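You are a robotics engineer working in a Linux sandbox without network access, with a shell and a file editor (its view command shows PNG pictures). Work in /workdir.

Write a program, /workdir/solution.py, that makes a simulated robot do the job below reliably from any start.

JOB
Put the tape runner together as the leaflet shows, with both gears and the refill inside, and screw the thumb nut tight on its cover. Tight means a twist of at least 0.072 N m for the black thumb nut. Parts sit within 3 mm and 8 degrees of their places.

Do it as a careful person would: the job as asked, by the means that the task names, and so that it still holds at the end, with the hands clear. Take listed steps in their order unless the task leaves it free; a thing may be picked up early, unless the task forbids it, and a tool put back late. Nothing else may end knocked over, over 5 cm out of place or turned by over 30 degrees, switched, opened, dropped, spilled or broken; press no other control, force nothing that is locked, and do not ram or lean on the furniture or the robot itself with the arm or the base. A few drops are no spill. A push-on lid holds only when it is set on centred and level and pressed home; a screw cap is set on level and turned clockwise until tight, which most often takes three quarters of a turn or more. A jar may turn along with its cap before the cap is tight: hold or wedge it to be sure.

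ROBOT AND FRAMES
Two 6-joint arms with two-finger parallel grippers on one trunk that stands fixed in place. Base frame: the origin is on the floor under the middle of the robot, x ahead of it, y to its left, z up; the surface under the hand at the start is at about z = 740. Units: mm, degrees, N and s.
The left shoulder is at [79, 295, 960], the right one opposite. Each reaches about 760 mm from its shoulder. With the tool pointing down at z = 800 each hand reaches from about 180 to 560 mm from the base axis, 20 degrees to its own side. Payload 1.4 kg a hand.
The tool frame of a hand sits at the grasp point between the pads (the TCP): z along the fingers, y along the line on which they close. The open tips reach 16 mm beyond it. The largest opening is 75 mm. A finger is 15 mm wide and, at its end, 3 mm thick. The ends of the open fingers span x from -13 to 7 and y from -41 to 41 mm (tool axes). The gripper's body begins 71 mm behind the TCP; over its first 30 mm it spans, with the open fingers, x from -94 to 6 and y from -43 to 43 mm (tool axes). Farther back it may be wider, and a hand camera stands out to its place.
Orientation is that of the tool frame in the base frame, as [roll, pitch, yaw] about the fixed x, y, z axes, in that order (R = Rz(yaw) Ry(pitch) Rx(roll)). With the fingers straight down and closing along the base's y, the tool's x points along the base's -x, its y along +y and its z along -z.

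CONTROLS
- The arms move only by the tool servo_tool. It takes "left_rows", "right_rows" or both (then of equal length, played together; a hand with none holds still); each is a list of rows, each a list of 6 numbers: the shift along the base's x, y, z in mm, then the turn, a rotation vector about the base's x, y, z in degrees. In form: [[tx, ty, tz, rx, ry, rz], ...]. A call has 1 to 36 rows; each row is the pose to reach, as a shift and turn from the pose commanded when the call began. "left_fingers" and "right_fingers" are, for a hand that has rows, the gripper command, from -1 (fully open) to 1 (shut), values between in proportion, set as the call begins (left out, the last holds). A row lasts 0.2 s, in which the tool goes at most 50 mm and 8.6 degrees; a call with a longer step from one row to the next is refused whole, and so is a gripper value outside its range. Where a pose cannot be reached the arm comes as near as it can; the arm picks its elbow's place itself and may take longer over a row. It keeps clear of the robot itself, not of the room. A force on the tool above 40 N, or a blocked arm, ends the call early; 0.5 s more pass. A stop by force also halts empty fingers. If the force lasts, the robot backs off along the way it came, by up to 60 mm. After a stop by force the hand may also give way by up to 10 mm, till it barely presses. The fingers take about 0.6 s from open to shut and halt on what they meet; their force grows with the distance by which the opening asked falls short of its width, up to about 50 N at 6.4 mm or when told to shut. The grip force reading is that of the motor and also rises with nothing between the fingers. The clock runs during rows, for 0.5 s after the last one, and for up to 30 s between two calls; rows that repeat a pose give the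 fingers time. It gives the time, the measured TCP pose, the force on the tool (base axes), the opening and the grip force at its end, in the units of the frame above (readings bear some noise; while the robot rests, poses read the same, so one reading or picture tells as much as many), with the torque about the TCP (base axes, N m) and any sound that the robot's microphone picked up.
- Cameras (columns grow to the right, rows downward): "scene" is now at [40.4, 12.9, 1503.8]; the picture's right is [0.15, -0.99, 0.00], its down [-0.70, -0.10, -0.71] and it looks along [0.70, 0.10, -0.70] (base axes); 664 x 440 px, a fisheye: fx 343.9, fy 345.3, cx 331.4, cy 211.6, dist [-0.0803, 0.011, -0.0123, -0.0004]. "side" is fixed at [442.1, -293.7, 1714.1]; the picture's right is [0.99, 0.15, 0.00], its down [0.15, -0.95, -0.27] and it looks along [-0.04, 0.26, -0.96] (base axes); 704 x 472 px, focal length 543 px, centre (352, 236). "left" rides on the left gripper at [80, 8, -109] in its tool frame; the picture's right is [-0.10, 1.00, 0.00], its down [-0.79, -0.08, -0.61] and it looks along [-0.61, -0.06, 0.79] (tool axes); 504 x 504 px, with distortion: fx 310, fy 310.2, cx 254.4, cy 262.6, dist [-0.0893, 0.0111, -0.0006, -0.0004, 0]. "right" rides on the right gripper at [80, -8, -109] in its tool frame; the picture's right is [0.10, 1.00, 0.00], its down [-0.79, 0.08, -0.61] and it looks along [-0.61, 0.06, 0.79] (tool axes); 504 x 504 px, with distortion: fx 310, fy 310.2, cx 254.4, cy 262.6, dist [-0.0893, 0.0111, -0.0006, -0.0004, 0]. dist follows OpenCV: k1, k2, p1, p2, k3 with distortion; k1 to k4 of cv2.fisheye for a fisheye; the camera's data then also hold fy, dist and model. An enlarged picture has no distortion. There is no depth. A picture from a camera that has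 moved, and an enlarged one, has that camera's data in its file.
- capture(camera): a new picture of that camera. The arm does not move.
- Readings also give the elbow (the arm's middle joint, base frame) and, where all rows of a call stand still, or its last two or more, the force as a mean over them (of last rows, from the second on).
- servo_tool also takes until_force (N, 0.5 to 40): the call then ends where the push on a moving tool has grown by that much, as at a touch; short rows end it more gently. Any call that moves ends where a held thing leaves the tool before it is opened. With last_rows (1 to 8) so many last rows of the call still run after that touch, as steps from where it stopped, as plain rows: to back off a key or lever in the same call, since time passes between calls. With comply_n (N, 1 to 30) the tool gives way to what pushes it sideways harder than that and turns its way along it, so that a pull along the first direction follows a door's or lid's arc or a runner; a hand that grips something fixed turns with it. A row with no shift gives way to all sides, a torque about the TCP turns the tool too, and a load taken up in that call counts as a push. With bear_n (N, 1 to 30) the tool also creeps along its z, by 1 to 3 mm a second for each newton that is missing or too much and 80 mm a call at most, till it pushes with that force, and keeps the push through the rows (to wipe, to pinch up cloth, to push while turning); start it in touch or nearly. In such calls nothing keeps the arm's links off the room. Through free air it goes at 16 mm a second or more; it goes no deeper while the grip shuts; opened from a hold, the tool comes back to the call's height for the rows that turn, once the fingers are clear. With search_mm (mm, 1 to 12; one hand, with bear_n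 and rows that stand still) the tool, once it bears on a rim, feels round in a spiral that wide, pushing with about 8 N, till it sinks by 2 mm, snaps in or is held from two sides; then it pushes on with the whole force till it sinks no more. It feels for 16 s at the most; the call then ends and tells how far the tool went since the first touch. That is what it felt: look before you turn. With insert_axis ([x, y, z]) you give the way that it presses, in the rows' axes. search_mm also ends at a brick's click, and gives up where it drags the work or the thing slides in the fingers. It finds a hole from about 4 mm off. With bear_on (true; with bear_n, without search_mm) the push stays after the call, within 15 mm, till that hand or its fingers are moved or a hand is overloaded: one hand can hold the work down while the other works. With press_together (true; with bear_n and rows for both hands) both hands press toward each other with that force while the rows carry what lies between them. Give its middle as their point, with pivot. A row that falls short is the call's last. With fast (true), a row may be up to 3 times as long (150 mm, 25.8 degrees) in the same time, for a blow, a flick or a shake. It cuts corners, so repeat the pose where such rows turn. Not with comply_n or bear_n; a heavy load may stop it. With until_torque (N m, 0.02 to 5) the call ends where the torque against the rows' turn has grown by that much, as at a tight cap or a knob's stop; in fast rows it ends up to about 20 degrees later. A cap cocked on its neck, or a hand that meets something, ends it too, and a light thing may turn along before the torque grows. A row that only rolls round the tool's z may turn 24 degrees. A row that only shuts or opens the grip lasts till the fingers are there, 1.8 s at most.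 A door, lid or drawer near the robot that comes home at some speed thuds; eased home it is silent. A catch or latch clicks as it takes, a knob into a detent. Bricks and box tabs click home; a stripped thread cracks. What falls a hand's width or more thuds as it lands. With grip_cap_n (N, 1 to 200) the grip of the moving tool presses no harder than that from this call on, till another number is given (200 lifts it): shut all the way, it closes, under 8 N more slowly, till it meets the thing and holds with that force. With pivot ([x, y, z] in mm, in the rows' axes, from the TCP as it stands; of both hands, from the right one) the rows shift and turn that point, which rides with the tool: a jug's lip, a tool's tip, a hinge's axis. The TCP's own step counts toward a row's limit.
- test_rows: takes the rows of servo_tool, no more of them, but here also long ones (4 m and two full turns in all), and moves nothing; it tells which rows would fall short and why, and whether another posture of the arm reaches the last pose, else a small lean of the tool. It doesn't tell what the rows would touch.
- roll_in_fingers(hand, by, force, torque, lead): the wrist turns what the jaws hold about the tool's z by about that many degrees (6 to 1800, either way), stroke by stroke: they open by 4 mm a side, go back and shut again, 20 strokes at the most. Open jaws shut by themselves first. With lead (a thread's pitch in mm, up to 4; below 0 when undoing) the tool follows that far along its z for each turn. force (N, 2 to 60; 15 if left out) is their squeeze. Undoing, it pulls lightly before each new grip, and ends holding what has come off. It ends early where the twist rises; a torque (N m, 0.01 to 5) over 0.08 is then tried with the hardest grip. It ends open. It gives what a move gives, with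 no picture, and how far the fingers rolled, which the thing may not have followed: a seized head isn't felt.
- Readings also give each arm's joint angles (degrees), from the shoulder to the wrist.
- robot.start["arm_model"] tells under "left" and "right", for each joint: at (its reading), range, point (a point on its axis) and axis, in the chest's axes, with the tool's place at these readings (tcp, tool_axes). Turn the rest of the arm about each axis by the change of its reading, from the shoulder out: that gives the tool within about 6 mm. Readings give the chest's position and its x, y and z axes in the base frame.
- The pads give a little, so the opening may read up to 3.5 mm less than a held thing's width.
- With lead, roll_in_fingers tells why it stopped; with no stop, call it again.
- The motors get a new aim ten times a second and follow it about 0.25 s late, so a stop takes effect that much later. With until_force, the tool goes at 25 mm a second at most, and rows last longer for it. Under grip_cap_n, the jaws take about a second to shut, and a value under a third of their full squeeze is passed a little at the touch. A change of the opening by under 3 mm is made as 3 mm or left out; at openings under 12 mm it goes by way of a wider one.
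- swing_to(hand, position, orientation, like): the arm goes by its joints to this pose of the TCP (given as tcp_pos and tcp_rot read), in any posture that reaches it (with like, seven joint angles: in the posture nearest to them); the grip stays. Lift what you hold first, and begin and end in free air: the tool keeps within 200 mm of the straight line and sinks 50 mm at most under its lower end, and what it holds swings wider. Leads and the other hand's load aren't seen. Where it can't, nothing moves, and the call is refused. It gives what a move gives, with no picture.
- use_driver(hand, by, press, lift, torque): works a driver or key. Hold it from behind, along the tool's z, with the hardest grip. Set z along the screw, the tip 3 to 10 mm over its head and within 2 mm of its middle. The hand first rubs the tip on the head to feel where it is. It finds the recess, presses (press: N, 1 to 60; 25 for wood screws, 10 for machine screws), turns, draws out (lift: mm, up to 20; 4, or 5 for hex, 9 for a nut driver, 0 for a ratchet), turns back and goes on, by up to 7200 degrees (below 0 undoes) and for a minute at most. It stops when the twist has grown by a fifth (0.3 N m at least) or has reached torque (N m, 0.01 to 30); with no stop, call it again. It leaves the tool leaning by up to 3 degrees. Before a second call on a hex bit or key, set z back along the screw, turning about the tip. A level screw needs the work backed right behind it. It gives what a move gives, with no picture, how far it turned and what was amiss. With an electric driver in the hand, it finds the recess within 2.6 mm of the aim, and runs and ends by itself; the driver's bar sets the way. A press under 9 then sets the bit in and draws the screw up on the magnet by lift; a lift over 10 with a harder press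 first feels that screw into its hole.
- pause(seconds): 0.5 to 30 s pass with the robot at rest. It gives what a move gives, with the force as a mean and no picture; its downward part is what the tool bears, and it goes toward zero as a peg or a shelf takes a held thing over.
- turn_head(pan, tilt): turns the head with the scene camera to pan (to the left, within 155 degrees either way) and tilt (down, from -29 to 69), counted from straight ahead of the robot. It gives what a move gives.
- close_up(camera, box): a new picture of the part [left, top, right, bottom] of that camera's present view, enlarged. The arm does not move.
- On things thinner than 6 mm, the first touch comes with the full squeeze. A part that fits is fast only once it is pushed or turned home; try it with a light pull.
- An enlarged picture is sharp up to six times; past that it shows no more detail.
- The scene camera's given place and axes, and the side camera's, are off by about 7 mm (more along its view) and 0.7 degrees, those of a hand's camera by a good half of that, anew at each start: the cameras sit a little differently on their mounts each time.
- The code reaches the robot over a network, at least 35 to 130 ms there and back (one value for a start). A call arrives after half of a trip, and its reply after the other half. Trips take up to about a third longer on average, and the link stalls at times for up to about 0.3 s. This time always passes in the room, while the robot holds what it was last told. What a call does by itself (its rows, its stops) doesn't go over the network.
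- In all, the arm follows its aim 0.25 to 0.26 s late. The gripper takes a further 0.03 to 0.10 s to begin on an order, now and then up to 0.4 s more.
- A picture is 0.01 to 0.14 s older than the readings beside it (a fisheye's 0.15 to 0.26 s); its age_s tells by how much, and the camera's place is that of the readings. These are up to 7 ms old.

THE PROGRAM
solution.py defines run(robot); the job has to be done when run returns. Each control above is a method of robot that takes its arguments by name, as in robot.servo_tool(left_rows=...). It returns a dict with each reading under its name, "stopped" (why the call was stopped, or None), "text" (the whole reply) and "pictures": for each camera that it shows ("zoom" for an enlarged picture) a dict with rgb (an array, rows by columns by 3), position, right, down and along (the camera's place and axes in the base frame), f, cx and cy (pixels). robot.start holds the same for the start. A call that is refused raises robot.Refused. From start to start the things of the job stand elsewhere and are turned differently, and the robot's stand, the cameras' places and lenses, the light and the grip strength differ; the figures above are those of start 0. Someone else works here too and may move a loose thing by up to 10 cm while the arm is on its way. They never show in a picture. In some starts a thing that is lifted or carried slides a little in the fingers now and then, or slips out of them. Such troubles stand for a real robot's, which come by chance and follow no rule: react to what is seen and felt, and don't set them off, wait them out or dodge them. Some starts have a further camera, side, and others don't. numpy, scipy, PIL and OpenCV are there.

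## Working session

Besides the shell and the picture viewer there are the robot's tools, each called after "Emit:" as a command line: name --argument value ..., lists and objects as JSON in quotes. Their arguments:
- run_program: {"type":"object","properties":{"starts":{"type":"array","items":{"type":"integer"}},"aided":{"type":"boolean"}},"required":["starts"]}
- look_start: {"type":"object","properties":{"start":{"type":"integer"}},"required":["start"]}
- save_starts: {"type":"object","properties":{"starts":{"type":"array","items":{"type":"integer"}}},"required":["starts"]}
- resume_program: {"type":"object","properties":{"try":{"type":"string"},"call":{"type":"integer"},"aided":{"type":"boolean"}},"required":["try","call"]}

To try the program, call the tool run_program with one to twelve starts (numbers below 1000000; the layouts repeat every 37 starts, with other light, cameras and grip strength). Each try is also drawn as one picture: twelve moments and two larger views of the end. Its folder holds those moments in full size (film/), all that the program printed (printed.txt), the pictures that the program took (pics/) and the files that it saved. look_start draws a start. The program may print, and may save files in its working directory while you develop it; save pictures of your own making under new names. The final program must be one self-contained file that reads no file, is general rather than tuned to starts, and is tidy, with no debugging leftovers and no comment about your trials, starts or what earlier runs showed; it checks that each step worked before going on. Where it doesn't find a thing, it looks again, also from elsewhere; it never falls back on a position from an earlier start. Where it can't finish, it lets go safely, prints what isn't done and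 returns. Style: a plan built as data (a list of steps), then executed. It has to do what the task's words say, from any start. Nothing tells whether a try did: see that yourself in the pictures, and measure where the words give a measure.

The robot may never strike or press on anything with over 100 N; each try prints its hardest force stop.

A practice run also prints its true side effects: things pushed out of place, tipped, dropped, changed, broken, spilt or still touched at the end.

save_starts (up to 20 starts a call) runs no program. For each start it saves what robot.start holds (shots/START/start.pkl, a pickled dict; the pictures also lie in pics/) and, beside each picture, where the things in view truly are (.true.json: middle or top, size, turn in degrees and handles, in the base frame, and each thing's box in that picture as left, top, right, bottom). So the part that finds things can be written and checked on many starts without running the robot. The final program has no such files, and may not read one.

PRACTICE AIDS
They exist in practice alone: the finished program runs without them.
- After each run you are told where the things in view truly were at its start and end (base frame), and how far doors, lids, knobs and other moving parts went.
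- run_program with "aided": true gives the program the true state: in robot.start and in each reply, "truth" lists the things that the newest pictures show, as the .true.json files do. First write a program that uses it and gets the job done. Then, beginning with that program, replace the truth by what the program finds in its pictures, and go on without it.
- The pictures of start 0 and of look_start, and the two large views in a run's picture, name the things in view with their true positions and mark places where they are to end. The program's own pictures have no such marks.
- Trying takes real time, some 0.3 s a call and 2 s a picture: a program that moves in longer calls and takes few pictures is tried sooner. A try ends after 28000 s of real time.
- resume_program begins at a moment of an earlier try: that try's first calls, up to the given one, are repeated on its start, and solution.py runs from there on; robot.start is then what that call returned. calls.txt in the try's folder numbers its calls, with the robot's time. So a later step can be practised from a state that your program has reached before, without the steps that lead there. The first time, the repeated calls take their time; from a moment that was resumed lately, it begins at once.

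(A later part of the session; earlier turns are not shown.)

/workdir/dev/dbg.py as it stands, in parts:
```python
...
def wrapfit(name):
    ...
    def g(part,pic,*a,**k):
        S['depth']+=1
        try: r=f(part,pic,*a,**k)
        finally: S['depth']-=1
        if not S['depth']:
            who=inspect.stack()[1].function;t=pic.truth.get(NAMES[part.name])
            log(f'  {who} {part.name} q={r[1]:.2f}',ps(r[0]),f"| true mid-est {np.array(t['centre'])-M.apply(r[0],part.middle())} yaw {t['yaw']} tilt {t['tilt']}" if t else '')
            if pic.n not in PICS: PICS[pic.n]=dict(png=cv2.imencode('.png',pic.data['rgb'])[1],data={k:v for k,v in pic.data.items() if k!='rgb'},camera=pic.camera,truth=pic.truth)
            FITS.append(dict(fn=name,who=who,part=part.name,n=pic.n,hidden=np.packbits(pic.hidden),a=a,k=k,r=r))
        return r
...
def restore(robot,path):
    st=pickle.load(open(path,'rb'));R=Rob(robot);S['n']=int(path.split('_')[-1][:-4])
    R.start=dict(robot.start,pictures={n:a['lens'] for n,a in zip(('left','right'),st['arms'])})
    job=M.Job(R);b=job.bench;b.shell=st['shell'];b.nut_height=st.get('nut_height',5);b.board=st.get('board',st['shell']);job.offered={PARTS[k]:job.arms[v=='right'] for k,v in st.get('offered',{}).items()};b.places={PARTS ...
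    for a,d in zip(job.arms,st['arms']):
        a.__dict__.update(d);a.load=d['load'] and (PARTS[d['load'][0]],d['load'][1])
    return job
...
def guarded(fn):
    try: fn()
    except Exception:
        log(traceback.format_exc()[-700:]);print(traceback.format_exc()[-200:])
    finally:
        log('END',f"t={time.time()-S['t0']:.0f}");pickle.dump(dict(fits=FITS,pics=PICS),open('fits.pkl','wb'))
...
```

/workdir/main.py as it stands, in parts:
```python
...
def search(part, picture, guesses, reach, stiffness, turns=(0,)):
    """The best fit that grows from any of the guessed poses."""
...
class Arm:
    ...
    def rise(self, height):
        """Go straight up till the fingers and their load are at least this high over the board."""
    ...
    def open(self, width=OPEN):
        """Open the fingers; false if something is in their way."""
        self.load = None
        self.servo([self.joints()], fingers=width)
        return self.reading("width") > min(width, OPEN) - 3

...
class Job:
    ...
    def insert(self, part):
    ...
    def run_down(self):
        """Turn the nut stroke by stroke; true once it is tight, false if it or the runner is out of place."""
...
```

```bash
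cd /workdir; cat solution.py; python3 dev/s.py 061 2>&1 | cut -c1-260 | head -40; echo; tail -32 runs/061_start68/dbg.txt | sed 's/| true mid-est/| T/; s/  */ /g' | cut -c1-150
```

```text
import sys; sys.path.insert(0,'/workdir/dev')
from dbg import *
061_start119 OK@69
      pick-red l45/0 w12.6 lower17T OK@118
      pick-blue r44/14 w10.5 lower13T OK@159
      pick-refill l-14/0 w36.8 lower17T OK@208
      pick-cover l-3/10 w53.3 lower15T OK@256
      pick-thumb l-33/0 w20.4 lower10T Sl/130/0 4.6/.62 5.0/.83 OK@305
      Sl/180/0 4.1/.75 4.4/.77 3.8/.77 3.6/.73 3.0/.69 2.6/.69 2.2/.70 2.2/.64 1.6/.67 1.5/.65 1.2/.63 0.4/.59 tw0.138 0.4/.63 tw0.273 TIGHT-0.060 0.3/.59 OK@504
      END 507 t=1284
061_start67 SURVEY ((0, 58),) ['thumb nut'] OK@71
      pick-red r7/0 w13.1 lower17T OK@122
      pick-blue r-5/0 w10.8 lower14T OK@166
      EASY?PINCH pick-refill lower7T l-1/46 w13.3 laydown pick-refill r-31/0 w36.8 lower19T OK@255
      pick-cover r62/0 w53.4 lower15T OK@304
      pick-thumb r6/0 w20.9 lower11T Sr/130/0 4.3/.77 4.8/.85 OK@367
      Sr/180/0 4.1/.70 4.5/.67 3.8/.71 3.6/.67 3.2/.64 2.9/.63 2.5/.63 2.2/.63 1.8/.64 1.5/.62 1.1/.55 0.7/.65 0.4/.58 tw0.325 TIGHT-0.060 0.4/.65 OK@567
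      END 571 t=1333
061_start68 OK@64
      pick-red r-0/0 w13.0 lower27T OK@125
      pick-blue r47/0 w10.9 lower20T OK@177
      pick-refill l-95/0 w36.8 lower18T OK@232
      pick-cover r-84/10 w53.5 lower18T [288]!the cover is not in its place! pick-cover l-90/0 w53.5 lower17T OK@349
      [352]!the thumb nut is not where it was seen! pick-thumb l23/0 w20.4 lower16T Sl/130/0 6.0/.54 lower16T 4.8/.81 OK@438
      NOSE 4.9/.81 NOSE 5.0/.77 Sl/180/0 4.1/.64 3.7/.60 3.3/.53 3.0/.56 2.9/.54 2.3/.56 2.3/.46 1.7/.50 tw0.128 1.2/.48 1.0/.40 tw0.118 tw0.232 TIGHT-0.040 0.3/.45 OK@637
      END 640 t=1433
061_start69 OK@61
      pick-red l0/0 w12.8 laydown pick-red l-90/0 w12.3 lower16T OK@132
      pick-blue l12/14 w10.6 laydown pick-blue l-90/14 w10.6 lower19T OK@203
      pick-refill l-117/14 w36.1 laydown pick-refill l-90/10 w36.7 [247]STOP(stopped in row 6 (left hand): the held thing left the tool; the commanded pose is now) [248]!the refill slipped out of the fingers! pick-refill l-88/10 w36.7 lower19T OK@309
      pick-cover [329]!the fingers did not get round the cover! pick-cover r-50/40 w53.7 laydown pick-cover l-90/10 w53.5 lower11T OK@400
      pick-thumb l-3/10 w20.7 lower15T Sl/130/9 3.5/.72 2.9/.92 OK@453
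      NOSE 5.0/.87 Sl/180/10 4.8/.88 4.5/.82 4.5/.75 3.6/.83 3.5/.71 2.8/.69 2.6/.77 2.0/.73 1.6/.62 1.3/.66 1.1/.65 0.8/.63 tw0.160 0.2/.58 tw0.010 tw0.255 TIGHT-0.055 0.8/.59 OK@705
      END 708 t=1609
061_start70 OK@75
      [81]!the red gear is not where it was seen! pick-red l-1/0 w12.4 lower16T OK@140
      pick-blue l-2/0 w10.4 lower14T OK@187
      pick-refill l81/0 w36.7 lower14T OK@234
      pick-cover l-42/30 w53.5 laydown pick-cover l-90/0 w53.5 [278]STOP(stopped in row 8 (left hand): the held thing left the tool; the commanded pose is now) [279]!the cover slipped out of the fingers! pick-cover l-90/0 w53.5 lower13T OK@342
      pick-thumb l10/0 w21.1 lower18T Sl/130/0 11.1/.27 TAKES False lower14T Sl/130/2 4.6/.71 4.7/.89 OK@427
      Sl/180/0 3.9/.73 4.0/.71 3.4/.68 2.9/.61 2.5/.71 2.3/.62 2.3/.65 1.6/.63 1.1/.61 0.9/.67 0.5/.69 0.1/.60 0.0/.60 tw0.182 tw0.247 TIGHT-0.070 0.1/.61 OK@638
      END 641 t=1427

[590] twist 0.090 at 28 [-0.2 0.6 0.4] 20.8 [-3.7 0.9 6.3]
[591] twist 0.060 at 57 [-0.4 0. 0.8] 20.8 [ 5.8 -2.8 4.8]
[592] twist 0.120 at 85 [-1.3 0.8 -0.5] 20.6 [-2.9 3. 6.5]
[593] twist 0.120 at 113 [-0.2 0.8 -0.4] 19.8 [-3. 0.3 4.7]
[594] twist 0.160 at 142 [0.3 0.1 0.2] 19.8 [ 3.4 -3.2 7.7]
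[598] twist 0.128 (4,) at 149 [ 0.6 0.6 -0.2] 19.8 [ 0.4 -0.4 5.9]
[601] sight_shell cover q=0.99 [414.9 51.2 751. ] yaw -90.8 tilt 0.0 | T [15.4 0.7 0.1] yaw -91.0 tilt 0
[602] NUT h=1.2 q=0.48 ([431.0, 51.0, 776.0], 112.0, 0) ([430.0, 24.0, 760.0], -91.0, 0)
[603] settle [ 0.9 0.1 -0.5 -0.2 -0.2 0.5]
[603] HOLD l59/0
[604] shut 20.8
[606] twist 0.050 at 28 [ 0.5 0.6 -0.1] 20.8 [-2.8 2.5 4.9]
[607] twist 0.020 at 57 [ 0.2 0.1 -0.6] 20.7 [-8.8 6. 4.2]
[608] twist 0.070 at 85 [0.6 0.6 0.3] 20.6 [-7.4 3.9 4.4]
[609] twist 0.070 at 113 [2. 2. 0.1] 20.6 [ 7.3 -6.3 3.8]
[610] twist 0.050 at 142 [ 0.7 0.4 -0.5] 20.6 [-0.1 -0.2 5.1]
[611] twist 0.080 at 170 [ 1.3 0.2 -0.1] 20.4 [-2.1 1.4 3.5]
[614] sight_shell cover q=0.99 [416.3 50.9 751.3] yaw -91.0 tilt 0.0 | T [15.2 0.9 -0.1] yaw -91.0 tilt 0
[615] NUT h=1.0 q=0.40 ([432.0, 51.0, 776.0], -53.0, 0) ([431.0, 24.0, 760.0], -91.0, 0)
[620] settle [-0. -0.8 1.3 -0. 0.1 -0. ]
[620] HOLD l59/0
[621] shut 19.9
[623] twist 0.110 at 28 [-0. 0.9 0.8] 19.9 [ 5.5 -2.6 5.6]
[624] twist 0.160 at 57 [-1.1 0.3 -0.3] 19.9 [-1.3 0. 5.8]
[628] twist 0.118 (4,) at 64 [-0.9 0.4 0.1] 19.9 [-2.2 2.3 6.3]
[629] twist 0.250 at 92 [-0.8 0.2 0.2] 19.9 [ 3.2 -2.9 7.4]
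[633] twist 0.232 (4,) at 99 [-1.1 0.7 -0.7] 19.9 [ 1. -0.5 6.8]
[633] TIGHT friction 0.040
[636] sight_shell cover q=0.97 [416.2 50.9 751.4] yaw -91.3 tilt 0.0 | T [15.4 0.9 -0.2] yaw -91.0 tilt 0
[637] NUT h=0.3 q=0.45 ([431.0, 51.0, 775.0], -152.0, 0) ([431.0, 24.0, 760.0], -91.0, 0)
[637] STATE screw the thumb nut tight
[640] END t=1433
```

```bash
cd /workdir; sed -n '1,/STATE find/p' runs/061_start73/dbg.txt | sed 's/| true mid-est/| T/; s/  */ /g' | cut -c1-170 | awk 'NR<=52'
```

```text
[0] prepare ['shell'] t=0
[7] identify shell q=0.78 [537.6 159.4 749. ] yaw -90.3 tilt 0.0 
[8] identify red gear q=0.79 [423.4 235.9 749. ] yaw 3.6 tilt 0.4 | T [-7.3 -4.9 0. ] yaw -135.0 tilt 0
[9] identify blue gear q=0.90 [ 382.5 -106.6 749. ] yaw 2.0 tilt 1.4 | T [-6.3 -6.4 0. ] yaw 15.0 tilt 0
[10] identify refill q=0.99 [593.1 340.7 749. ] yaw 62.9 tilt 0.4 | T [-9.4 -6.5 -0.3] yaw 63.0 tilt 0
[11] identify cover q=0.98 [ 640.9 -101. 749. ] yaw 158.5 tilt 1.0 | T [-6.1 -6.1 -0. ] yaw 159.0 tilt 0
[12] identify thumb nut q=0.88 [497.5 33.3 749. ] yaw 4.2 tilt 0.4 | T [-6.5 -5.3 0.6] yaw -19.0 tilt 0
[12] SURVEY ((0, 58),) []
[16] calibrate shell q=0.89 [530. 151.7 748.8] yaw -91.0 tilt 1.2 | T [0.6 2.5 0.3] yaw -90.0 tilt 0
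[16] cal left n=1 tips=0 misfit 0.02 zero [-0. 0. -0. -0. -1.2 -0.1] mount [ 80. 8.7 -109.8] base [11. 2.8 0.8]
[20] calibrate shell q=0.92 [536.6 162. 749. ] yaw -90.2 tilt 0.4 | T [-6.6 -8.1 -0.5] yaw -90.0 tilt 0
[20] cal left n=2 tips=0 misfit 0.13 zero [-0. -0. -0. -0.1 -1.3 -0.1] mount [ 79.4 10. -109.8] base [9.2 1.5 0.7]
[23] calibrate shell q=0.91 [538.3 159.9 748.8] yaw -90.2 tilt 0.2 | T [-8.2 -5.9 -0.2] yaw -90.0 tilt 0
[23] cal left n=3 tips=0 misfit 0.23 zero [-0. 0.1 0.1 -0.5 -1.3 -0.1] mount [ 79.5 10.1 -111.1] base [5.9 3.2 2.6]
[26] calibrate shell q=0.85 [538.4 158.5 748.9] yaw -90.2 tilt 0.1 | T [-8.3 -4.6 -0.3] yaw -90.0 tilt 0
[28] cal left n=4 tips=2 misfit 0.40 zero [-0. 0.2 0.3 -1.1 -1.5 -0.3] mount [ 80.6 10.5 -111.1] base [4.4 8.9 4.1]
[31] calibrate shell q=0.91 [537.3 159. 749.3] yaw -90.5 tilt 0.4 | T [-7. -5.1 -0.9] yaw -90.0 tilt 0
[31] cal left n=5 tips=2 misfit 0.41 zero [-0. 0.2 0.2 -1.1 -1.4 -0.1] mount [ 80.7 10.3 -111.1] base [ 0.3 11. 5.7]
[34] calibrate shell q=0.88 [537.1 158.1 749.1] yaw -90.2 tilt 0.3 | T [-7. -4.3 -0.8] yaw -90.0 tilt 0
[34] cal left n=6 tips=2 misfit 0.49 zero [-0. 0.2 0.2 -1.1 -1.3 0.1] mount [ 80.7 10.6 -110.9] base [-1.5 13.1 5.9]
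[38] calibrate shell q=0.92 [537.3 159.2 749. ] yaw -90.4 tilt 0.2 | T [-7.1 -5.4 -0.5] yaw -90.0 tilt 0
[38] cal left n=7 tips=2 misfit 0.47 zero [-0. 0.1 0.3 -1.2 -1.3 0.1] mount [ 80.7 10.6 -110.9] base [-1.7 13.2 6. ]
[45] calibrate shell q=0.73 [536.4 165.5 758.5] yaw -88.8 tilt 2.2 | T [ -6.5 -11.3 -9.5] yaw -90.0 tilt 0
[45] cal right n=1 tips=0 misfit 0.02 zero [-0. 0.2 0.1 1.8 -0.2 1. ] mount [ 79. -7.9 -109.1] base [ 6.5 6. -1. ]
[48] calibrate shell q=0.87 [533.5 152.6 745.8] yaw -90.6 tilt 0.7 | T [-3.2 1.1 2.3] yaw -90.0 tilt 0
[48] cal right n=2 tips=0 misfit 0.27 zero [-0. 0.2 0.1 1.2 -0. 1.3] mount [ 82.8 -5. -108.8] base [10. 2.8 1.1]
[51] calibrate shell q=0.73 [536.4 159.4 748.6] yaw -90.3 tilt 0.3 | T [-6.3 -5.5 -0.2] yaw -90.0 tilt 0
[51] cal right n=3 tips=0 misfit 0.29 zero [-0. 0.2 -0.3 1.6 -0.3 0.7] mount [ 83.5 -4.9 -110.8] base [ 9.8 8.3 -2.1]
[54] calibrate shell q=0.74 [538.2 159.1 750.3] yaw -90.8 tilt 0.4 | T [-7.7 -5.2 -1.7] yaw -90.0 tilt 0
[56] cal right n=4 tips=2 misfit 2.26 zero [-0. 0.2 -0.5 1.7 -1. 0.7] mount [ 79. -7.8 -103.9] base [ 15.5 -12.6 -0.9]
[59] calibrate shell q=0.75 [538.6 161.1 751.5] yaw -90.5 tilt 0.2 | T [-8.3 -7.2 -3. ] yaw -90.0 tilt 0
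[59] cal right n=5 tips=2 misfit 2.03 zero [-0. 0.3 -0.2 1.4 -1.7 0.9] mount [ 79.5 -8.1 -104. ] base [ 21.8 -20.6 -2.4]
[62] calibrate shell q=0.86 [533.7 161.9 748.3] yaw -90.5 tilt 0.3 | T [-3.6 -8. 0.2] yaw -90.0 tilt 0
[62] cal right n=6 tips=2 misfit 3.51 zero [-0. 0.3 -0.2 1.6 -1.3 0.9] mount [ 82.1 -7.2 -108.2] base [ 24.1 -11.4 -4.7]
[65] calibrate shell q=0.72 [538.1 158.1 749. ] yaw -90.5 tilt 0.0 | T [-7.8 -4.2 -0.5] yaw -90.0 tilt 0
[65] cal right n=7 tips=2 misfit 3.42 zero [-0. 0.4 -0.1 1.5 -1.2 0.9] mount [ 82.3 -7.2 -108.4] base [ 22.4 -10.3 -3.7]
[68] calibrate shell q=0.73 [537.4 158.6 748.6] yaw -90.3 tilt 0.1 | T [-7.3 -4.7 -0.1] yaw -90.0 tilt 0
[68] cal right n=8 tips=2 misfit 3.39 zero [-0. 0.4 -0.3 1.4 -1.1 0.9] mount [ 82.4 -7.2 -108.7] base [ 20.2 -11.2 -2.9]
[71] calibrate shell q=0.79 [537.8 159.9 749.5] yaw -90.4 tilt 0.2 | T [-7.6 -6. -1. ] yaw -90.0 tilt 0
[71] cal right n=9 tips=2 misfit 3.28 zero [-0. 0.4 -0.2 1.5 -1. 0.9] mount [ 82.5 -7.3 -108.8] base [ 19.7 -10.9 -3.2]
[74] calibrate shell q=0.83 [536.4 159. 748.5] yaw -90.5 tilt 0.1 | T [-6.2 -5.1 0. ] yaw -90.0 tilt 0
[74] cal right n=10 tips=2 misfit 3.24 zero [-0. 0.5 -0.2 1.3 -0.9 0.9] mount [ 82.6 -7.4 -108.9] base [17.7 -9.1 -1. ]
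[78] calibrate shell q=0.83 [537.5 160.6 748.9] yaw -90.3 tilt 0.2 | T [-7.3 -6.6 -0.3] yaw -90.0 tilt 0
[78] cal right n=11 tips=2 misfit 3.18 zero [-0. 0.5 -0.3 1.4 -0.8 0.9] mount [ 82.6 -7.4 -109.1] base [18.2 -8.3 -1.8]
[78] TROUBLE the right arm could not be calibrated
[78] recover [] t=88
[79] open 85.0 75.0
[80] prepare ['shell'] t=89
[87] identify shell q=0.78 [537.5 159.4 749. ] yaw -90.3 tilt 0.0 
[88] identify red gear q=0.79 [423.4 235.9 749. ] yaw 7.2 tilt 0.5 | T [-7.4 -4.9 0. ] yaw -135.0 tilt 0
[89] identify blue gear q=0.90 [ 382.5 -106.6 749. ] yaw 1.9 tilt 1.5 | T [-6.3 -6.4 0. ] yaw 15.0 tilt 0
[90] identify refill q=0.99 [593.1 340.7 749. ] yaw 62.9 tilt 0.4 | T [-9.4 -6.5 -0.3] yaw 63.0 tilt 0
```

```bash
cd /workdir; ls runs/061_start68/state*; sed -n '/STATE start the thumb/,/^\[590\]/p' runs/061_start68/dbg.txt | grep "NUT h\|shut\|SCREW\|sweep\|settle" | sed 's/  */ /g' | cut -c1-110; python3 dev/show.py 061_start68 602 615 637; cat > solution.py <<'E'
import sys; sys.path.insert(0,'/workdir/dev')
from dbg import *
def run(robot):
    def go():
        job=restore(robot,'/workdir/runs/061_start68/state_637.pkl');b=job.bench
        job.arms[0].rise(45)
        for _ in range(3): job.run_down()
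    guarded(go)
E
```

```text
runs/061_start68/state_125.pkl
runs/061_start68/state_177.pkl
runs/061_start68/state_232.pkl
runs/061_start68/state_349.pkl
runs/061_start68/state_438.pkl
runs/061_start68/state_637.pkl
runs/061_start68/state_64.pkl
[438] sweep_nose [] t=656
[443] settle [-0. 0.3 2. 0.1 -0.1 -0.1]
[456] NUT h=4.9 q=0.81 ([433.0, 54.0, 781.0], 0.0, 4) ([430.0, 26.0, 764.0], -93.0, 4)
[456] sweep_nose [] t=694
[459] settle [ 1. -0.2 -1.6 -0.1 -0.1 -0.1]
[472] NUT h=5.0 q=0.77 ([431.0, 52.0, 779.0], 3.0, 0) ([430.0, 25.0, 760.0], -91.0, 0)
[472] SCREW left 180 lean 0
[483] NUT h=4.1 q=0.64 ([431.0, 52.0, 779.0], 3.0, 0) ([430.0, 25.0, 760.0], -91.0, 0)
[489] settle [-0.6 -0.5 -1. 0.1 0. -0.3]
[490] shut 20.6
[501] NUT h=3.7 q=0.60 ([431.0, 52.0, 778.0], -171.0, 0) ([430.0, 24.0, 760.0], -91.0, 0)
[503] settle [ 0.3 -0.8 0.2 -0.1 -0. -0.1]
[504] shut 21.0
[515] NUT h=3.3 q=0.53 ([431.0, 51.0, 778.0], 18.0, 0) ([430.0, 24.0, 760.0], -92.0, 0)
[518] settle [ 0.4 -0.6 -0.5 0.1 0.1 -0. ]
[519] shut 21.0
[530] NUT h=3.0 q=0.56 ([432.0, 51.0, 778.0], -150.0, 0) ([431.0, 23.0, 760.0], -92.0, 0)
[531] settle [ 0. -0.5 -1.4 -0.2 0. -0. ]
[532] shut 20.1
[543] NUT h=2.9 q=0.54 ([432.0, 50.0, 777.0], 42.0, 0) ([431.0, 23.0, 760.0], -92.0, 0)
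[544] settle [-0.7 -0.1 -1.5 -0.4 0.1 0. ]
[545] shut 19.9
[556] NUT h=2.3 q=0.56 ([432.0, 50.0, 777.0], -133.0, 0) ([431.0, 23.0, 760.0], -92.0, 0)
[559] settle [-0.6 -0.7 0.3 0.2 0.2 -0.2]
[560] shut 20.6
[571] NUT h=2.3 q=0.46 ([430.0, 52.0, 777.0], 57.0, 0) ([430.0, 25.0, 760.0], -89.0, 0)
[572] settle [-0. 0.3 -0.2 -0.7 -0.2 0.4]
[573] shut 21.0
[584] NUT h=1.7 q=0.50 ([432.0, 51.0, 776.0], -115.0, 0) ([431.0, 24.0, 760.0], -91.0, 0)
[587] settle [-0.4 0.3 -0.6 0. 0.2 -0.1]
[588] shut 20.8
```

Emit:
resume_program --try "061_start68" --call 637 --aided true

```text
start 68: the program ran to its end; ended at 1026 s after 131 calls; force stops 0; side effects: none; picture: runs/062_start68/film.png
truly, at the start (base frame, mm): large red gear middle [418.0, -86.0, 756.0], turned 173.0 degrees; small blue gear middle [226.0, 48.0, 747.0], turned -179.0 degrees; tape refill middle [457.0, 261.0, 754.0], turned -95.0 degrees; teal runner cover middle [513.0, -99.0, 758.0], turned 88.0 degrees; black thumb nut middle [356.0, 26.0, 754.0], turned 84.0 degrees; runner parts board middle [395.0, 30.0, 747.0], turned -90.0 degrees; grey runner shell middle [430.0, 26.0, 762.0], turned -90.0 degrees; tape runner leaflet middle [726.0, -26.0, 873.0], turned -103.0 degrees
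truly, at the end (base frame, mm): large red gear middle [431.0, 53.0, 758.0], turned 142.0 degrees; small blue gear middle [431.0, 23.0, 758.0], turned -93.0 degrees; tape refill middle [430.0, 18.0, 760.0], turned -92.0 degrees; teal runner cover middle [431.0, 26.0, 760.0], turned -90.0 degrees; black thumb nut middle [431.0, 54.0, 774.0], turned 97.0 degrees; grey runner shell middle [431.0, 26.0, 762.0], turned -90.0 degrees; runner parts board middle [395.0, 30.0, 747.0], turned -90.0 degrees; tape runner leaflet middle [726.0, -26.0, 873.0], turned -103.0 degrees; foam sticker f middle [540.0, -473.0, 754.0], turned -90.0 degrees; red foam heart middle [537.0, -539.0, 754.0], turned -90.0 degrees; foam sticker o middle [540.0, -605.0, 754.0], turned -90.0 degrees; foam sticker p middle [618.0, -473.0, 754.0], turned -90.0 degrees; foam sticker c middle [618.0, -539.0, 754.0], turned -90.0 degrees; foam sticker n middle [618.0, -605.0, 754.0], turned -90.0 degrees
```

```bash
cd /workdir; sed 's/| true mid-est/| T/; s/  */ /g' runs/062_start68/dbg.txt | grep -v "sight_shell\|HOLD" | cut -c1-130
```

```text
[638] run_down [] t=1209
[638] SCREW left 180 lean 0
[640] twist 0.030 at 28 [4.8 0.9 6.9] 51.9 [ 5.6 -2.9 -0.3]
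[641] twist 0.100 at 57 [2.5 0.4 3.2] 51.9 [ 6. -2.5 -0.7]
[642] twist 0.020 at 85 [-0.8 -0.9 2.4] 51.9 [-0.9 0. 0.8]
[643] twist 0.030 at 113 [-2.1 3.1 -4.5] 51.9 [-8.7 6.7 0.3]
[644] twist 0.040 at 142 [ 0.1 1.2 -2.8] 51.9 [ 2. -2.8 0.3]
[645] twist 0.090 at 170 [ 0.5 1.2 -1.2] 51.9 [ 8.8 -7.4 -1.5]
[649] NUT h=0.5 q=0.56 ([431.0, 51.0, 775.0], -152.0, 0) ([431.0, 24.0, 760.0], -91.0, 0)
[656] settle [-0.8 0.3 -0.7 0.1 -0.1 0.1]
[657] shut 20.4
[659] twist -0.010 at 28 [1. 0.2 0.1] 19.8 [-3. 1.8 5.7]
[660] twist 0.050 at 57 [0.4 0. 0. ] 19.8 [-5.4 4.8 5.4]
[661] twist 0.100 at 85 [ 0.8 -0.3 -0.1] 19.6 [-4.1 4.4 6. ]
[662] twist 0.130 at 113 [ 0.4 -0.3 0.3] 19.6 [ 7. -6.8 5.3]
[663] twist 0.080 at 142 [ 0.1 -0.4 -1.1] 19.6 [-5.4 4.1 7.7]
[664] twist 0.080 at 170 [ 1.1 -0.6 0.8] 19.6 [ 3.3 -3.8 7.8]
[668] NUT h=0.5 q=0.45 ([432.0, 51.0, 775.0], 44.0, 0) ([431.0, 23.0, 760.0], -91.0, 0)
[674] settle [-0.9 0.1 -0.3 0.2 0.1 -0.2]
[675] shut 20.4
[677] twist 0.080 at 28 [ 0.2 -0. 0.3] 20.2 [-2.5 1.6 6.5]
[678] twist 0.230 at 57 [-0.4 0.1 0. ] 20.2 [-3. -0.3 6. ]
[682] twist 0.090 (4,) at 64 [-0.6 0.1 -0. ] 20.1 [1.9 0.6 5.6]
[683] twist 0.180 at 92 [-0.6 0.3 0.4] 20.1 [ 1.5 -1. 7.8]
[687] twist 0.113 (4,) at 99 [-0.4 0.5 -0.1] 20.1 [ 0.7 -0.9 6.4]
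[688] twist 0.120 at 127 [-0.2 0.5 -0.1] 19.9 [ 1.9 -2.2 7.2]
[689] twist 0.120 at 156 [ 0.5 -0.2 0.3] 19.6 [ 1.2 -2. 8.5]
[693] NUT h=0.1 q=0.50 ([430.0, 51.0, 775.0], -116.0, 0) ([430.0, 24.0, 760.0], -89.0, 0)
[694] settle [ 0.8 0.1 0.3 -0.1 -0.3 0.6]
[695] shut 21.0
[697] twist 0.060 at 28 [1.9 0.4 0.7] 21.0 [ 7.2 -2.9 4.5]
[698] twist 0.030 at 57 [ 1.4 -0.3 -0.7] 21.0 [-6.7 3.8 2.6]
[699] twist 0.030 at 85 [ 1.3 -0.6 -0. ] 21.0 [-2.5 2.7 3.6]
[700] twist 0.070 at 113 [ 1.1 -0.6 -0.4] 20.8 [ 3.6 -2.1 6.8]
[701] twist 0.230 at 142 [ 2. -1.9 -0.2] 19.6 [ 4.4 -4.1 4.4]
[705] twist 0.270 (4,) at 149 [ 2.2 -2.7 0. ] 19.6 [ 2.2 -1.1 4.2]
[705] TIGHT friction 0.035
[709] NUT h=0.3 q=0.51 ([431.0, 51.0, 774.0], 118.0, 0) ([431.0, 24.0, 760.0], -91.0, 0)
[709] run_down [] t=1487
[709] SCREW left 180 lean 0
[711] twist 0.070 at 28 [4.9 2.5 5.5] 51.6 [-8. 4.1 0.2]
[712] twist 0.040 at 57 [3.4 1.7 4. ] 51.6 [ 5.1 -3.5 -1.3]
[713] twist 0.010 at 85 [-0.1 -0.8 1.2] 51.6 [-4.4 3.3 0.1]
[714] twist 0.040 at 113 [-0.2 1.4 -3.9] 51.6 [ 4.5 -4. -0.7]
[715] twist 0.060 at 142 [-0.5 1.7 -2.8] 51.6 [ 9. -8.3 -1.8]
[716] twist 0.060 at 170 [-1.6 0.4 -1.1] 51.6 [-1.2 0. 0. ]
[720] NUT h=-0.0 q=0.61 ([431.0, 51.0, 774.0], 118.0, 0) ([431.0, 24.0, 760.0], -91.0, 0)
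[727] settle [ 0.7 0.3 -0.5 0. -0. 0.2]
[728] shut 20.4
[730] twist 0.400 at 28 [0.5 0.3 0.4] 19.9 [ 3.5 -0.8 4.6]
[734] twist 0.328 (4,) at 35 [ 0.1 0. -0.1] 19.9 [-2.3 1.7 5.5]
[734] TIGHT friction 0.050
[738] NUT h=0.1 q=0.43 ([430.0, 54.0, 774.0], 98.0, 0) ([430.0, 27.0, 760.0], -91.0, 0)
[738] run_down [] t=1564
[738] SCREW left 180 lean 0
[740] twist 0.070 at 28 [5. 2.8 5. ] 52.0 [ 6.3 -4.9 0.9]
[741] twist 0.040 at 57 [0.7 1. 1.4] 52.0 [-7.9 6.3 0.1]
[742] twist 0.010 at 85 [1.9 0.6 0.7] 52.0 [ 9.7 -7.1 -0.4]
[743] twist 0.030 at 113 [-2.5 0.9 -3.5] 52.0 [ 8.4 -5.1 -2.2]
[744] twist 0.070 at 142 [-1.6 0.6 -3.1] 52.0 [ 3.7 -1.3 0. ]
[745] twist 0.050 at 170 [-0.2 0.7 -0.7] 52.0 [ 8.1 -6.2 -1.8]
[749] NUT h=-0.2 q=0.62 ([430.0, 54.0, 774.0], 98.0, 0) ([430.0, 27.0, 760.0], -91.0, 0)
[756] settle [-0.6 -0.6 0.8 0.1 -0.1 -0.1]
[757] shut 20.8
[759] twist 0.140 at 28 [-4. -1.3 0.1] 19.8 [-3.3 2.3 7.3]
[760] twist 0.240 at 57 [-7.7 -0.6 -0. ] 21.0 [-8. 5.1 5.7]
[764] twist 0.195 (4,) at 64 [-7.4 1.9 0. ] 20.7 [-3.7 1.6 6.8]
[764] TIGHT friction 0.045
[768] NUT h=0.0 q=0.49 ([431.0, 54.0, 774.0], 97.0, 0) ([431.0, 26.0, 760.0], -90.0, 0)
[768] END t=1669
```

```bash
cd /workdir; cat > dev/tight.py <<'E'
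import glob,re,sys,numpy as np
def strokes(d):
    L=open(d+'/dbg.txt').read().split('\n');out=[];cur=None;prev=None;fr=None
    for l in L:
        m=re.search(r'NUT h=(\S+) q=\S+ \(\[(.*?)\], (\S+), (\d+)\) \(\[(.*?)\], (\S+),',l)
        if m:
            now=dict(h=float(m.group(1)),z=float(m.group(2).split(',')[2]),yaw=float(m.group(3))-float(m.group(6)))
            if cur and prev and cur['tw']:
                cmd=cur['tw'][-1][1];act=prev['yaw']-now['yaw'];lag=(cmd-act+180)%360-180
                out.append(dict(cur,h=prev['h'],z=now['z'],h2=now['h'],cmd=cmd,lag=lag))
            prev=now;cur=None
        if '  shut' in l: cur=dict(w=float(l.split()[-1]),tw=[],tight=False)
        m=re.search(r'twist (\S+) (\(4,\))? ?at (\d+) \[(.*?)\] (\S+) \[(.*?)\]',l)
        if m and cur: cur['tw'].append((float(m.group(1)),float(m.group(3)),bool(m.group(2)),float(m.group(5)),float(m.group(6).split()[2])))
        if 'TIGHT' in l and cur: cur['tight']=True
    return out
if __name__=='__main__':
  for d in sorted(sum((glob.glob(f'runs/{p}*') for p in sys.argv[1:]),[])):
    try: s=strokes(d)
    except FileNotFoundError: continue
    if not s: continue
    mean=lambda k:np.mean([t[0] for t in k['tw'] if not t[2]])
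    print(d[5:].ljust(13),f"tot {sum(k['cmd']-k['lag'] for k in s):5.0f}",'mean',' '.join(f"{100*mean(k):2.0f}" for k in s[:-1]),'| last',' '.join(f"{100*t[0]:.0f}{'*'*t[2]}" for t in s[-1]['tw']),f"lag {s[-1]['lag']:.0f} z {s[-1]['z']:.0f} h {s[-1]['h2']}")
E
python3 dev/tight.py 034 049 059 061
```

```text
034_start0    tot  2061 mean  5  3  6  6  3  6  6  3 18  6  5 14 | last 7 21 31* lag 20 z 774 h 0.6
034_start14   tot  2073 mean  5  3  5  2  5  5  8  4  6  7  6  5 | last 10 37 30* lag 20 z 774 h 0.1
034_start17   tot  2077 mean  7  7  6  8  6  8  7  8  7  8  7 12 | last 11 35 21* 22 26* lag 67 z 774 h -0.1
034_start22   tot  2073 mean 11  6  5  9  6  7  3  7  8  6  5  7 | last 36 26* lag 18 z 774 h -0.0
034_start5    tot  2065 mean  7  7  6  9  8  5  7  7  8 10  5  6 | last 32 28* lag 3 z 774 h 0.3
049_start149  tot  1931 mean  9  7  8  7 10  7  6  4  9 11 13  5 | last 26 14* 23 27* lag 42 z 774 h -0.1
049_start151  tot  2081 mean  5 10  6  8 12  9 10  8 12  7  7 10  8 10  9  8 10 12 16 | last 33 32* lag 18 z 774 h 0.9
049_start155  tot    29 mean  | last 20 lag -1 z 780 h inf
049_start158  tot  2078 mean  7 10  7 10  8  8 11  6  7  3 11 10  6  8 10 13  8  8 12 | last 10 33 31* lag 33 z 774 h 0.7
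049_start166  tot  2056 mean  6  7  7  6  8  9  6  7  6  9  6  7 | last 25 23* lag 5 z 774 h 0.1
049_start167  tot  2141 mean  6 10  9  8 11  8 14  6  6  7  8  6  4  2  7  6  5  6  6  6  6 -1  4  5  1  3  6 11  8  2  8  8  5  9 11  6  8  3  8  6  4  5  4  4 18 | last 39 34* lag 16 z 774 h 0.7
049_start173  tot  2139 mean  8  7  7  6  7  7  7  5  7  4  5  8  9  9  5  9  8  9  7  9  8  8  7  9  6  9 16 | last 30 32* lag 10 z 774 h 0.9
049_start182  tot  2073 mean  4  5  3  4  5  5  6  4  8  7  6  6 | last 14 10 24 24* lag 50 z 774 h 0.3
059_start57   tot  2065 mean  8  9  8  8  7  7  8 10  9 11  8 10  8 | last 26 27* lag 28 z 774 h 0.3
059_start58   tot  2080 mean  6  5  6  5  6  5  8  5  8  5  6 13 | last 14 11 31 37* lag 26 z 774 h 0.2
059_start60   tot  2062 mean 10  5  6  5  6  8  8  6 15 14  8 10 | last 22 18* 21 30* lag 35 z 774 h 0.1
059_start63   tot  2067 mean  8  6  8  7 10  9  6  8  8 10  8 | last 7 1 10 10 3 28 30* lag 21 z 774 h 0.6
059_start64   tot  2072 mean  5  7  8  5  7  7  4 12  6 15  6  7 | last 17 15* 15 33 31* lag 41 z 774 h 0.1
059_start65   tot  2072 mean  4  9  6  4  8  6  6  5  6  6  4 11 | last 10 25 20* 34 19* 27 29* lag 73 z 774 h 0.2
059_start66   tot  2067 mean  5  5  5  6  8  6  5  6  5  6 11  2 | last 14 14* 36 27* lag 14 z 774 h 1.4
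061_start119  tot  2063 mean  5  7  6  6  5  8  8  7  6  5  5  9 | last 22 27* lag 16 z 774 h 0.3
061_start67   tot  2068 mean  5  6  5  8  3  6  7  7  7  5  5 10 | last 7 27 32* lag 26 z 774 h 0.4
061_start68   tot  1595 mean  8  5  4  5  8  6  5 11  6 | last 11 16 12* 25 23* lag 0 z 775 h 0.3
061_start69   tot  2059 mean  6  6  8  7  7  5  8  8  6  7  9 11 | last 20 1* 36 26* lag 51 z 774 h 0.8
061_start70   tot  2064 mean  3  6  5  7  9  5  5  6  3  5  3  6 | last 23 18* 23 25* lag 40 z 774 h 0.1
061_start73   tot  2076 mean  7  8  6  6  6  7  8  7 10  8 10  6 | last 20 32* lag 9 z 774 h 0.3
061_start78   tot  2060 mean  6  5  6  5  6  7  4  6  6  6  9  4 | last 21 22* lag 8 z 774 h 0.3
061_start90   tot  2064 mean  7  6  6  5  7  6  6  6  6  8  6  8 | last 27 25* lag 2 z 774 h 0.2
```

View /workdir/v/f.png

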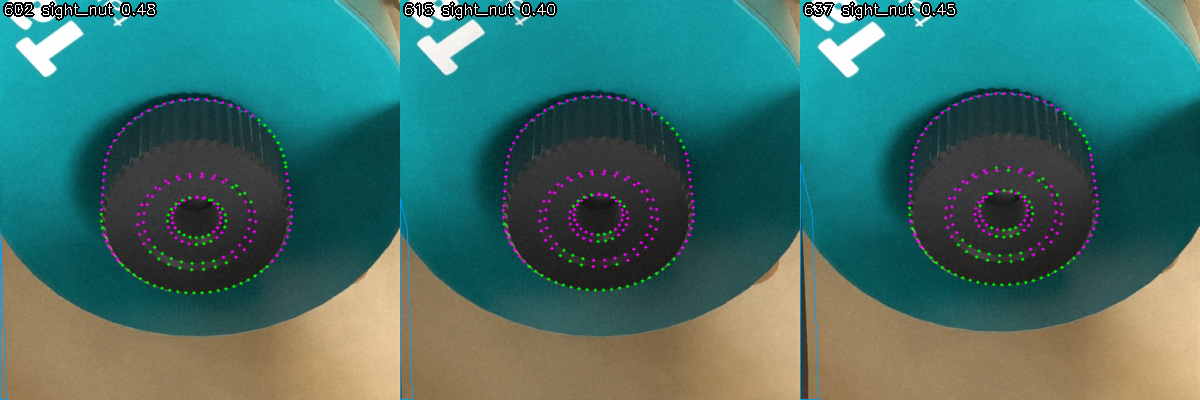

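```bash
cd /workdir; ls runs/061_start73/pics | sed -n 20,34p | tr '\n' ' '; python3 - <<'E'
import cv2,glob,numpy as np
fs=sorted(glob.glob('/workdir/runs/061_start73/pics/05[56]*.png'));print(fs)
cv2.imwrite('/workdir/v/f.png',np.hstack([cv2.resize(cv2.imread(f),(350,350)) for f in fs]))
E
grep "cal right" runs/061_start73/dbg.txt | tail -1 | cut -c1-150; for s in 68 90; do echo == $s; grep -B26 -m1 "TROUBLE the cover is not in its place" runs/061_start$s/dbg.txt | sed 's/| true mid-est/| T/; s/  */ /g' | cut -c1-140 | tail -19;  grep -A12 -m1 "TROUBLE the cover is not in its place" runs/061_start$s/dbg.txt | sed 's/| true mid-est/| T/; s/  */ /g' | cut -c1-140|tail -9; done
```

```text
010_zoom.png 011_zoom.json 011_zoom.png 012_zoom.json 012_zoom.png 013_zoom.json 013_zoom.png 018_zoom.json 018_zoom.png 023_zoom.json 023_zoom.png 027_zoom.json 027_zoom.png 030_zoom.json 030_zoom.png []
[157]   cal right n=11 tips=2 misfit 2.72 zero [-0.   0.9 -0.3  1.1 -0.5  1. ] mount [  82.3   -7.9 -107.9] base [14.1 -3.6  3.7]
== 68
[269] nudge [-0.2 0. -3. -0.1 -0. -0.1] -> [-0. -0.5 10.8 -0.2 0.2 -0.5] [0.2 0.1 0. ]
[270] nudge [ 0. 0.3 -3. 0.1 -0.1 0.2] -> [-0.4 -1.2 6.3 -0.2 0.2 -0.3] [-7.2 -6.2 -0.1]
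[271] nudge [ 0.1 0.2 -3. 0. -0. 0. ] -> [ 0.3 -0.2 6.6 -0.1 0. -0.2] [-1.8 -1.7 0.3]
[272] nudge [-0. 0. -3. 0. -0. 0.] -> [ 0.4 -0.1 3.8 0.1 -0.1 -0.2] [0.6 0.6 1.1]
[273] nudge [-0.1 0. -3. -0. 0. 0. ] -> [ 0.3 0.2 3. 0.1 -0.1 -0.1] [0.5 0.1 1.6]
[274] nudge [-0.1 -0. -3. -0. 0. 0. ] -> [ 0.3 0.5 3.2 0.1 -0.2 -0.1] [ 0.8 -0.3 2.2]
[275] nudge [-0.1 -0.1 -2.1 -0. 0. 0. ] -> [ 0. -0.2 1.5 -0. -0.2 -0.1] [-8.5 -8.2 2. ]
[276] nudge [-2.1 0.8 0. 0. 0. 1.1] -> [ 0.3 0.4 2.7 0.1 -0.4 0.4] [9.6 8.2 2.6]
[277] nudge [ 4. -2.5 0. -0. 0.1 -2.1] -> [ 1.1 0.4 2.8 0.1 -0.2 -0.3] [5.7 5.6 1.2]
[278] nudge [-3.6 3.9 0. -0. 0.1 0.6] -> [-0.2 0.7 2.3 -0.1 -0.2 -0.3] [-2.4 -3.2 2.2]
[279] nudge [ 1.9 -5.5 0. 0. 0. 2. ] -> [ 0.4 0.5 2.8 0.3 -0.8 1.1] [8.8 7.9 2.6]
[280] nudge [-0.5 3. 6.4 0. 0. -1.5] -> [-0. 0.5 3.4 -0.2 -0.1 0.3] [-2.9 -2.8 -0.2]
[280] lower -> True
[280] let_go ['right'] t=374
[287] sight_shell shell q=0.88 [414.2 52.9 749. ] yaw -90.1 tilt 0.0 | T [15.8 1.9 -0.5] yaw -90.0 tilt 0
[288] is_seated cover q=0.84 [413.6 53.7 753.3] yaw -90.2 tilt 1.2 | T [16.5 1.3 0.4] yaw -90.0 tilt 2
[288] is_seated cover q=0.84 [413.2 53.4 753.9] yaw -90.3 tilt 1.2 | T [16.9 1.6 -0.1] yaw -90.0 tilt 2
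[288] SEATED cover False
[288] TROUBLE the cover is not in its place
[294] sight_shell shell q=0.88 [414.5 53.2 749. ] yaw -90.0 tilt 0.0 | T [15.5 1.7 -0.5] yaw -90.0 tilt 0
[295] is_seated cover q=0.62 [414.9 53.4 751.7] yaw -90.9 tilt 0.4 | T [15.6 1.4 1.3] yaw -90.0 tilt 2
[295] is_seated cover q=0.85 [413.4 53.7 754.6] yaw -90.2 tilt 1.2 | T [16.6 1.3 -0.8] yaw -90.0 tilt 2
[295] SEATED cover False
[295] fetch ['cover'] t=386
[295] locate ['cover'] t=386
[295] plans 32 [('left', 0, 0, 0, 0, True), ('left', 0, 10, 0, 0, True)]
[302] inspect cover q=0.99 [414.4 55.4 753.1] yaw -90.2 tilt 1.4 | T [15.8 -0.4 0.8] yaw -90.0 tilt 2
[302] approach ['cover'] t=398
== 90
[273] nudge [-0.1 0.2 -3. 0. -0.1 -0.1] -> [-0.4 -1.2 9.7 -0.2 0.3 0. ] [-6.3 -7.3 0.9]
[274] nudge [ 0.2 0.6 -3. 0.1 -0.1 -0. ] -> [-0.1 -1.4 6.2 -0.2 0.1 -0.1] [ 6.7 9.4 -0.8]
[275] nudge [ 0. 0.2 -3. 0. -0. 0. ] -> [ 0.1 -1. 4.8 -0. 0. 0. ] [-0.4 0.8 0.2]
[276] nudge [-0. 0.1 -3. 0. -0. -0. ] -> [ 0.4 -0.6 3.3 0.1 -0.1 0. ] [1.9 3. 1.8]
[277] nudge [-0.1 0.1 -3. -0. 0. -0. ] -> [ 0.5 -0.4 2.6 0.2 -0.1 0.1] [-1.1 -1.2 1.9]
[278] nudge [-0.1 0.1 -3. -0. 0. -0. ] -> [ 0.8 0. 2.9 0.2 -0.2 0. ] [5. 5.9 2.4]
[279] nudge [-0.1 -0. -2.3 -0. 0. -0. ] -> [ 0.5 -0.5 2.2 0.2 -0.1 -0. ] [6.2 7.7 4.1]
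[280] nudge [-2.2 0.9 0. -0.1 0. 1. ] -> [ 0.7 -0.2 2.5 0.2 -0.2 0.1] [1.3 1.7 2.7]
[281] nudge [ 3.9 -2.3 0. -0.1 0. -2. ] -> [ 0.4 -0.2 1.9 0.2 0.1 -0.5] [-2.5 -2. 3. ]
[282] nudge [-3.4 4. 0. -0. -0. 0.7] -> [ 0.1 0.6 2.3 0.2 0.1 -0.6] [2.8 2.5 3.6]
[283] nudge [ 1.9 -5.5 0. -0. -0. 2. ] -> [-0. -0.2 1.8 0.4 -0.1 0.3] [1.9 3.7 3.5]
[284] nudge [-0.5 3. 6. 0. 0. -1.5] -> [-0. 0.1 2.3 0.3 -0. 0.1] [-5.8 -7.4 0.6]
[284] lower -> True
[284] let_go ['right'] t=407
[291] sight_shell shell q=0.92 [375.6 104.5 749. ] yaw -87.8 tilt 0.0 | T [ 3.3 0.4 -0.5] yaw -88.0 tilt 0
[292] is_seated cover q=0.89 [376. 105.6 753.3] yaw -87.9 tilt 1.2 | T [2.9 0.4 0.5] yaw -88.0 tilt 2
[292] is_seated cover q=0.93 [375.8 105.4 753.6] yaw -87.7 tilt 1.7 | T [3. 0.6 0.4] yaw -88.0 tilt 2
[292] SEATED cover False
[292] TROUBLE the cover is not in its place
[298] sight_shell shell q=1.00 [375.8 104. 749. ] yaw -87.7 tilt 0.0 | T [ 3.1 0.9 -0.5] yaw -88.0 tilt 0
[299] is_seated cover q=0.88 [376.2 105. 753.2] yaw -87.8 tilt 1.2 | T [2.8 1. 0.6] yaw -88.0 tilt 2
[299] is_seated cover q=0.91 [376. 104.9 753.5] yaw -87.7 tilt 1.6 | T [2.9 1.1 0.5] yaw -88.0 tilt 2
[299] SEATED cover False
[299] fetch ['cover'] t=420
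[299] locate ['cover'] t=420
[299] plans 35 [('left', 0, 0, 0, 0, True), ('left', 0, 10, 0, 0, True)]
[305] inspect cover q=0.99 [375.9 107.1 753.9] yaw -87.8 tilt 1.9 | T [ 3. -1. 0.2] yaw -88.0 tilt 2
[305] approach ['cover'] t=431Traceback (most recent call last):
  File "<stdin>", line 3, in <module>
    return _nx.concatenate(arrs, 1, dtype=dtype, casting=casting)
           ~~~~~~~~~~~~~~~^^^^^^^^^^^^^^^^^^^^^^^^^^^^^^^^^^^^^^^
ValueError: need at least one array to concatenate
```

View /workdir/v/f.png

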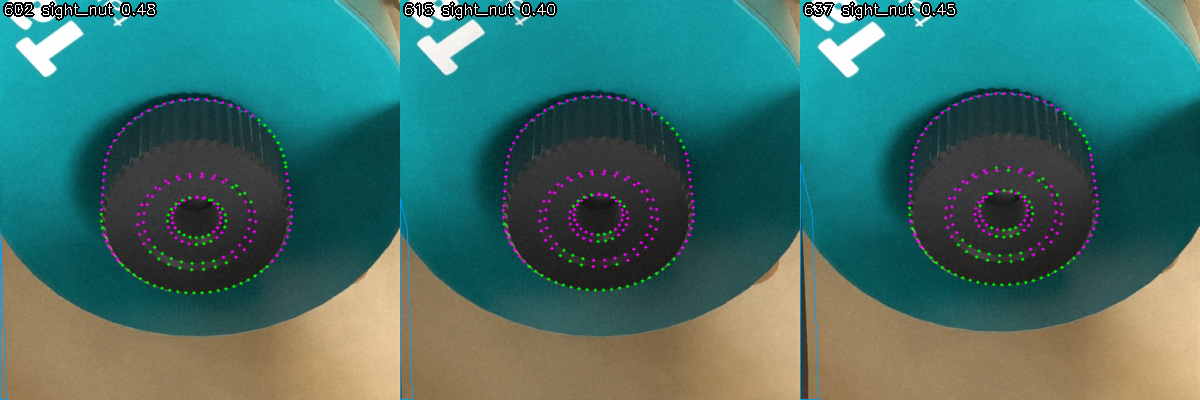

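```bash
cd /workdir; ls runs/061_start73/pics | grep png | sed -n 14,32p | tr '\n' ' '; awk '$1>=52 && $1<=57' runs/061_start73/calls.txt; grep -h "cal \(left\|right\)" runs/0[3-6]*/dbg.txt | grep "n=7 " | awk '{print $7}' | sort -n | awk '{a[NR]=$1} END{print NR, a[int(NR*.5)],a[int(NR*.9)],a[int(NR*.95)]; for(i=NR-9;i<=NR;i++) printf a[i]" "}'
```

```text
018_zoom.png 023_zoom.png 027_zoom.png 030_zoom.png 031_zoom.png 032_zoom.png 036_zoom.png 039_zoom.png 044_zoom.png 053_zoom.png 057_zoom.png 060_zoom.png 064_zoom.png 065_zoom.png 066_zoom.png 069_zoom.png 073_zoom.png 077_zoom.png 080_zoom.png 52 73.2 s test_rows
53 77.0 s servo_tool
54 77.0 s close_up
55 77.3 s close_up
56 77.4 s close_up
57 77.8 s test_rows
98 0.57 0.86 1.52
0.87 0.97 1.23 1.33 1.52 1.52 1.65 1.73 2.69 3.42 
```

```bash
cd /workdir; python3 - <<'E'
import cv2,glob,numpy as np
fs=[f'/workdir/runs/061_start73/pics/{n:03d}_zoom.png' for n in (31,32,65,66)]
cv2.imwrite('/workdir/v/f.png',np.hstack([cv2.resize(cv2.imread(f),(330,330)) for f in fs]))
E
```

```text
(no output)
```

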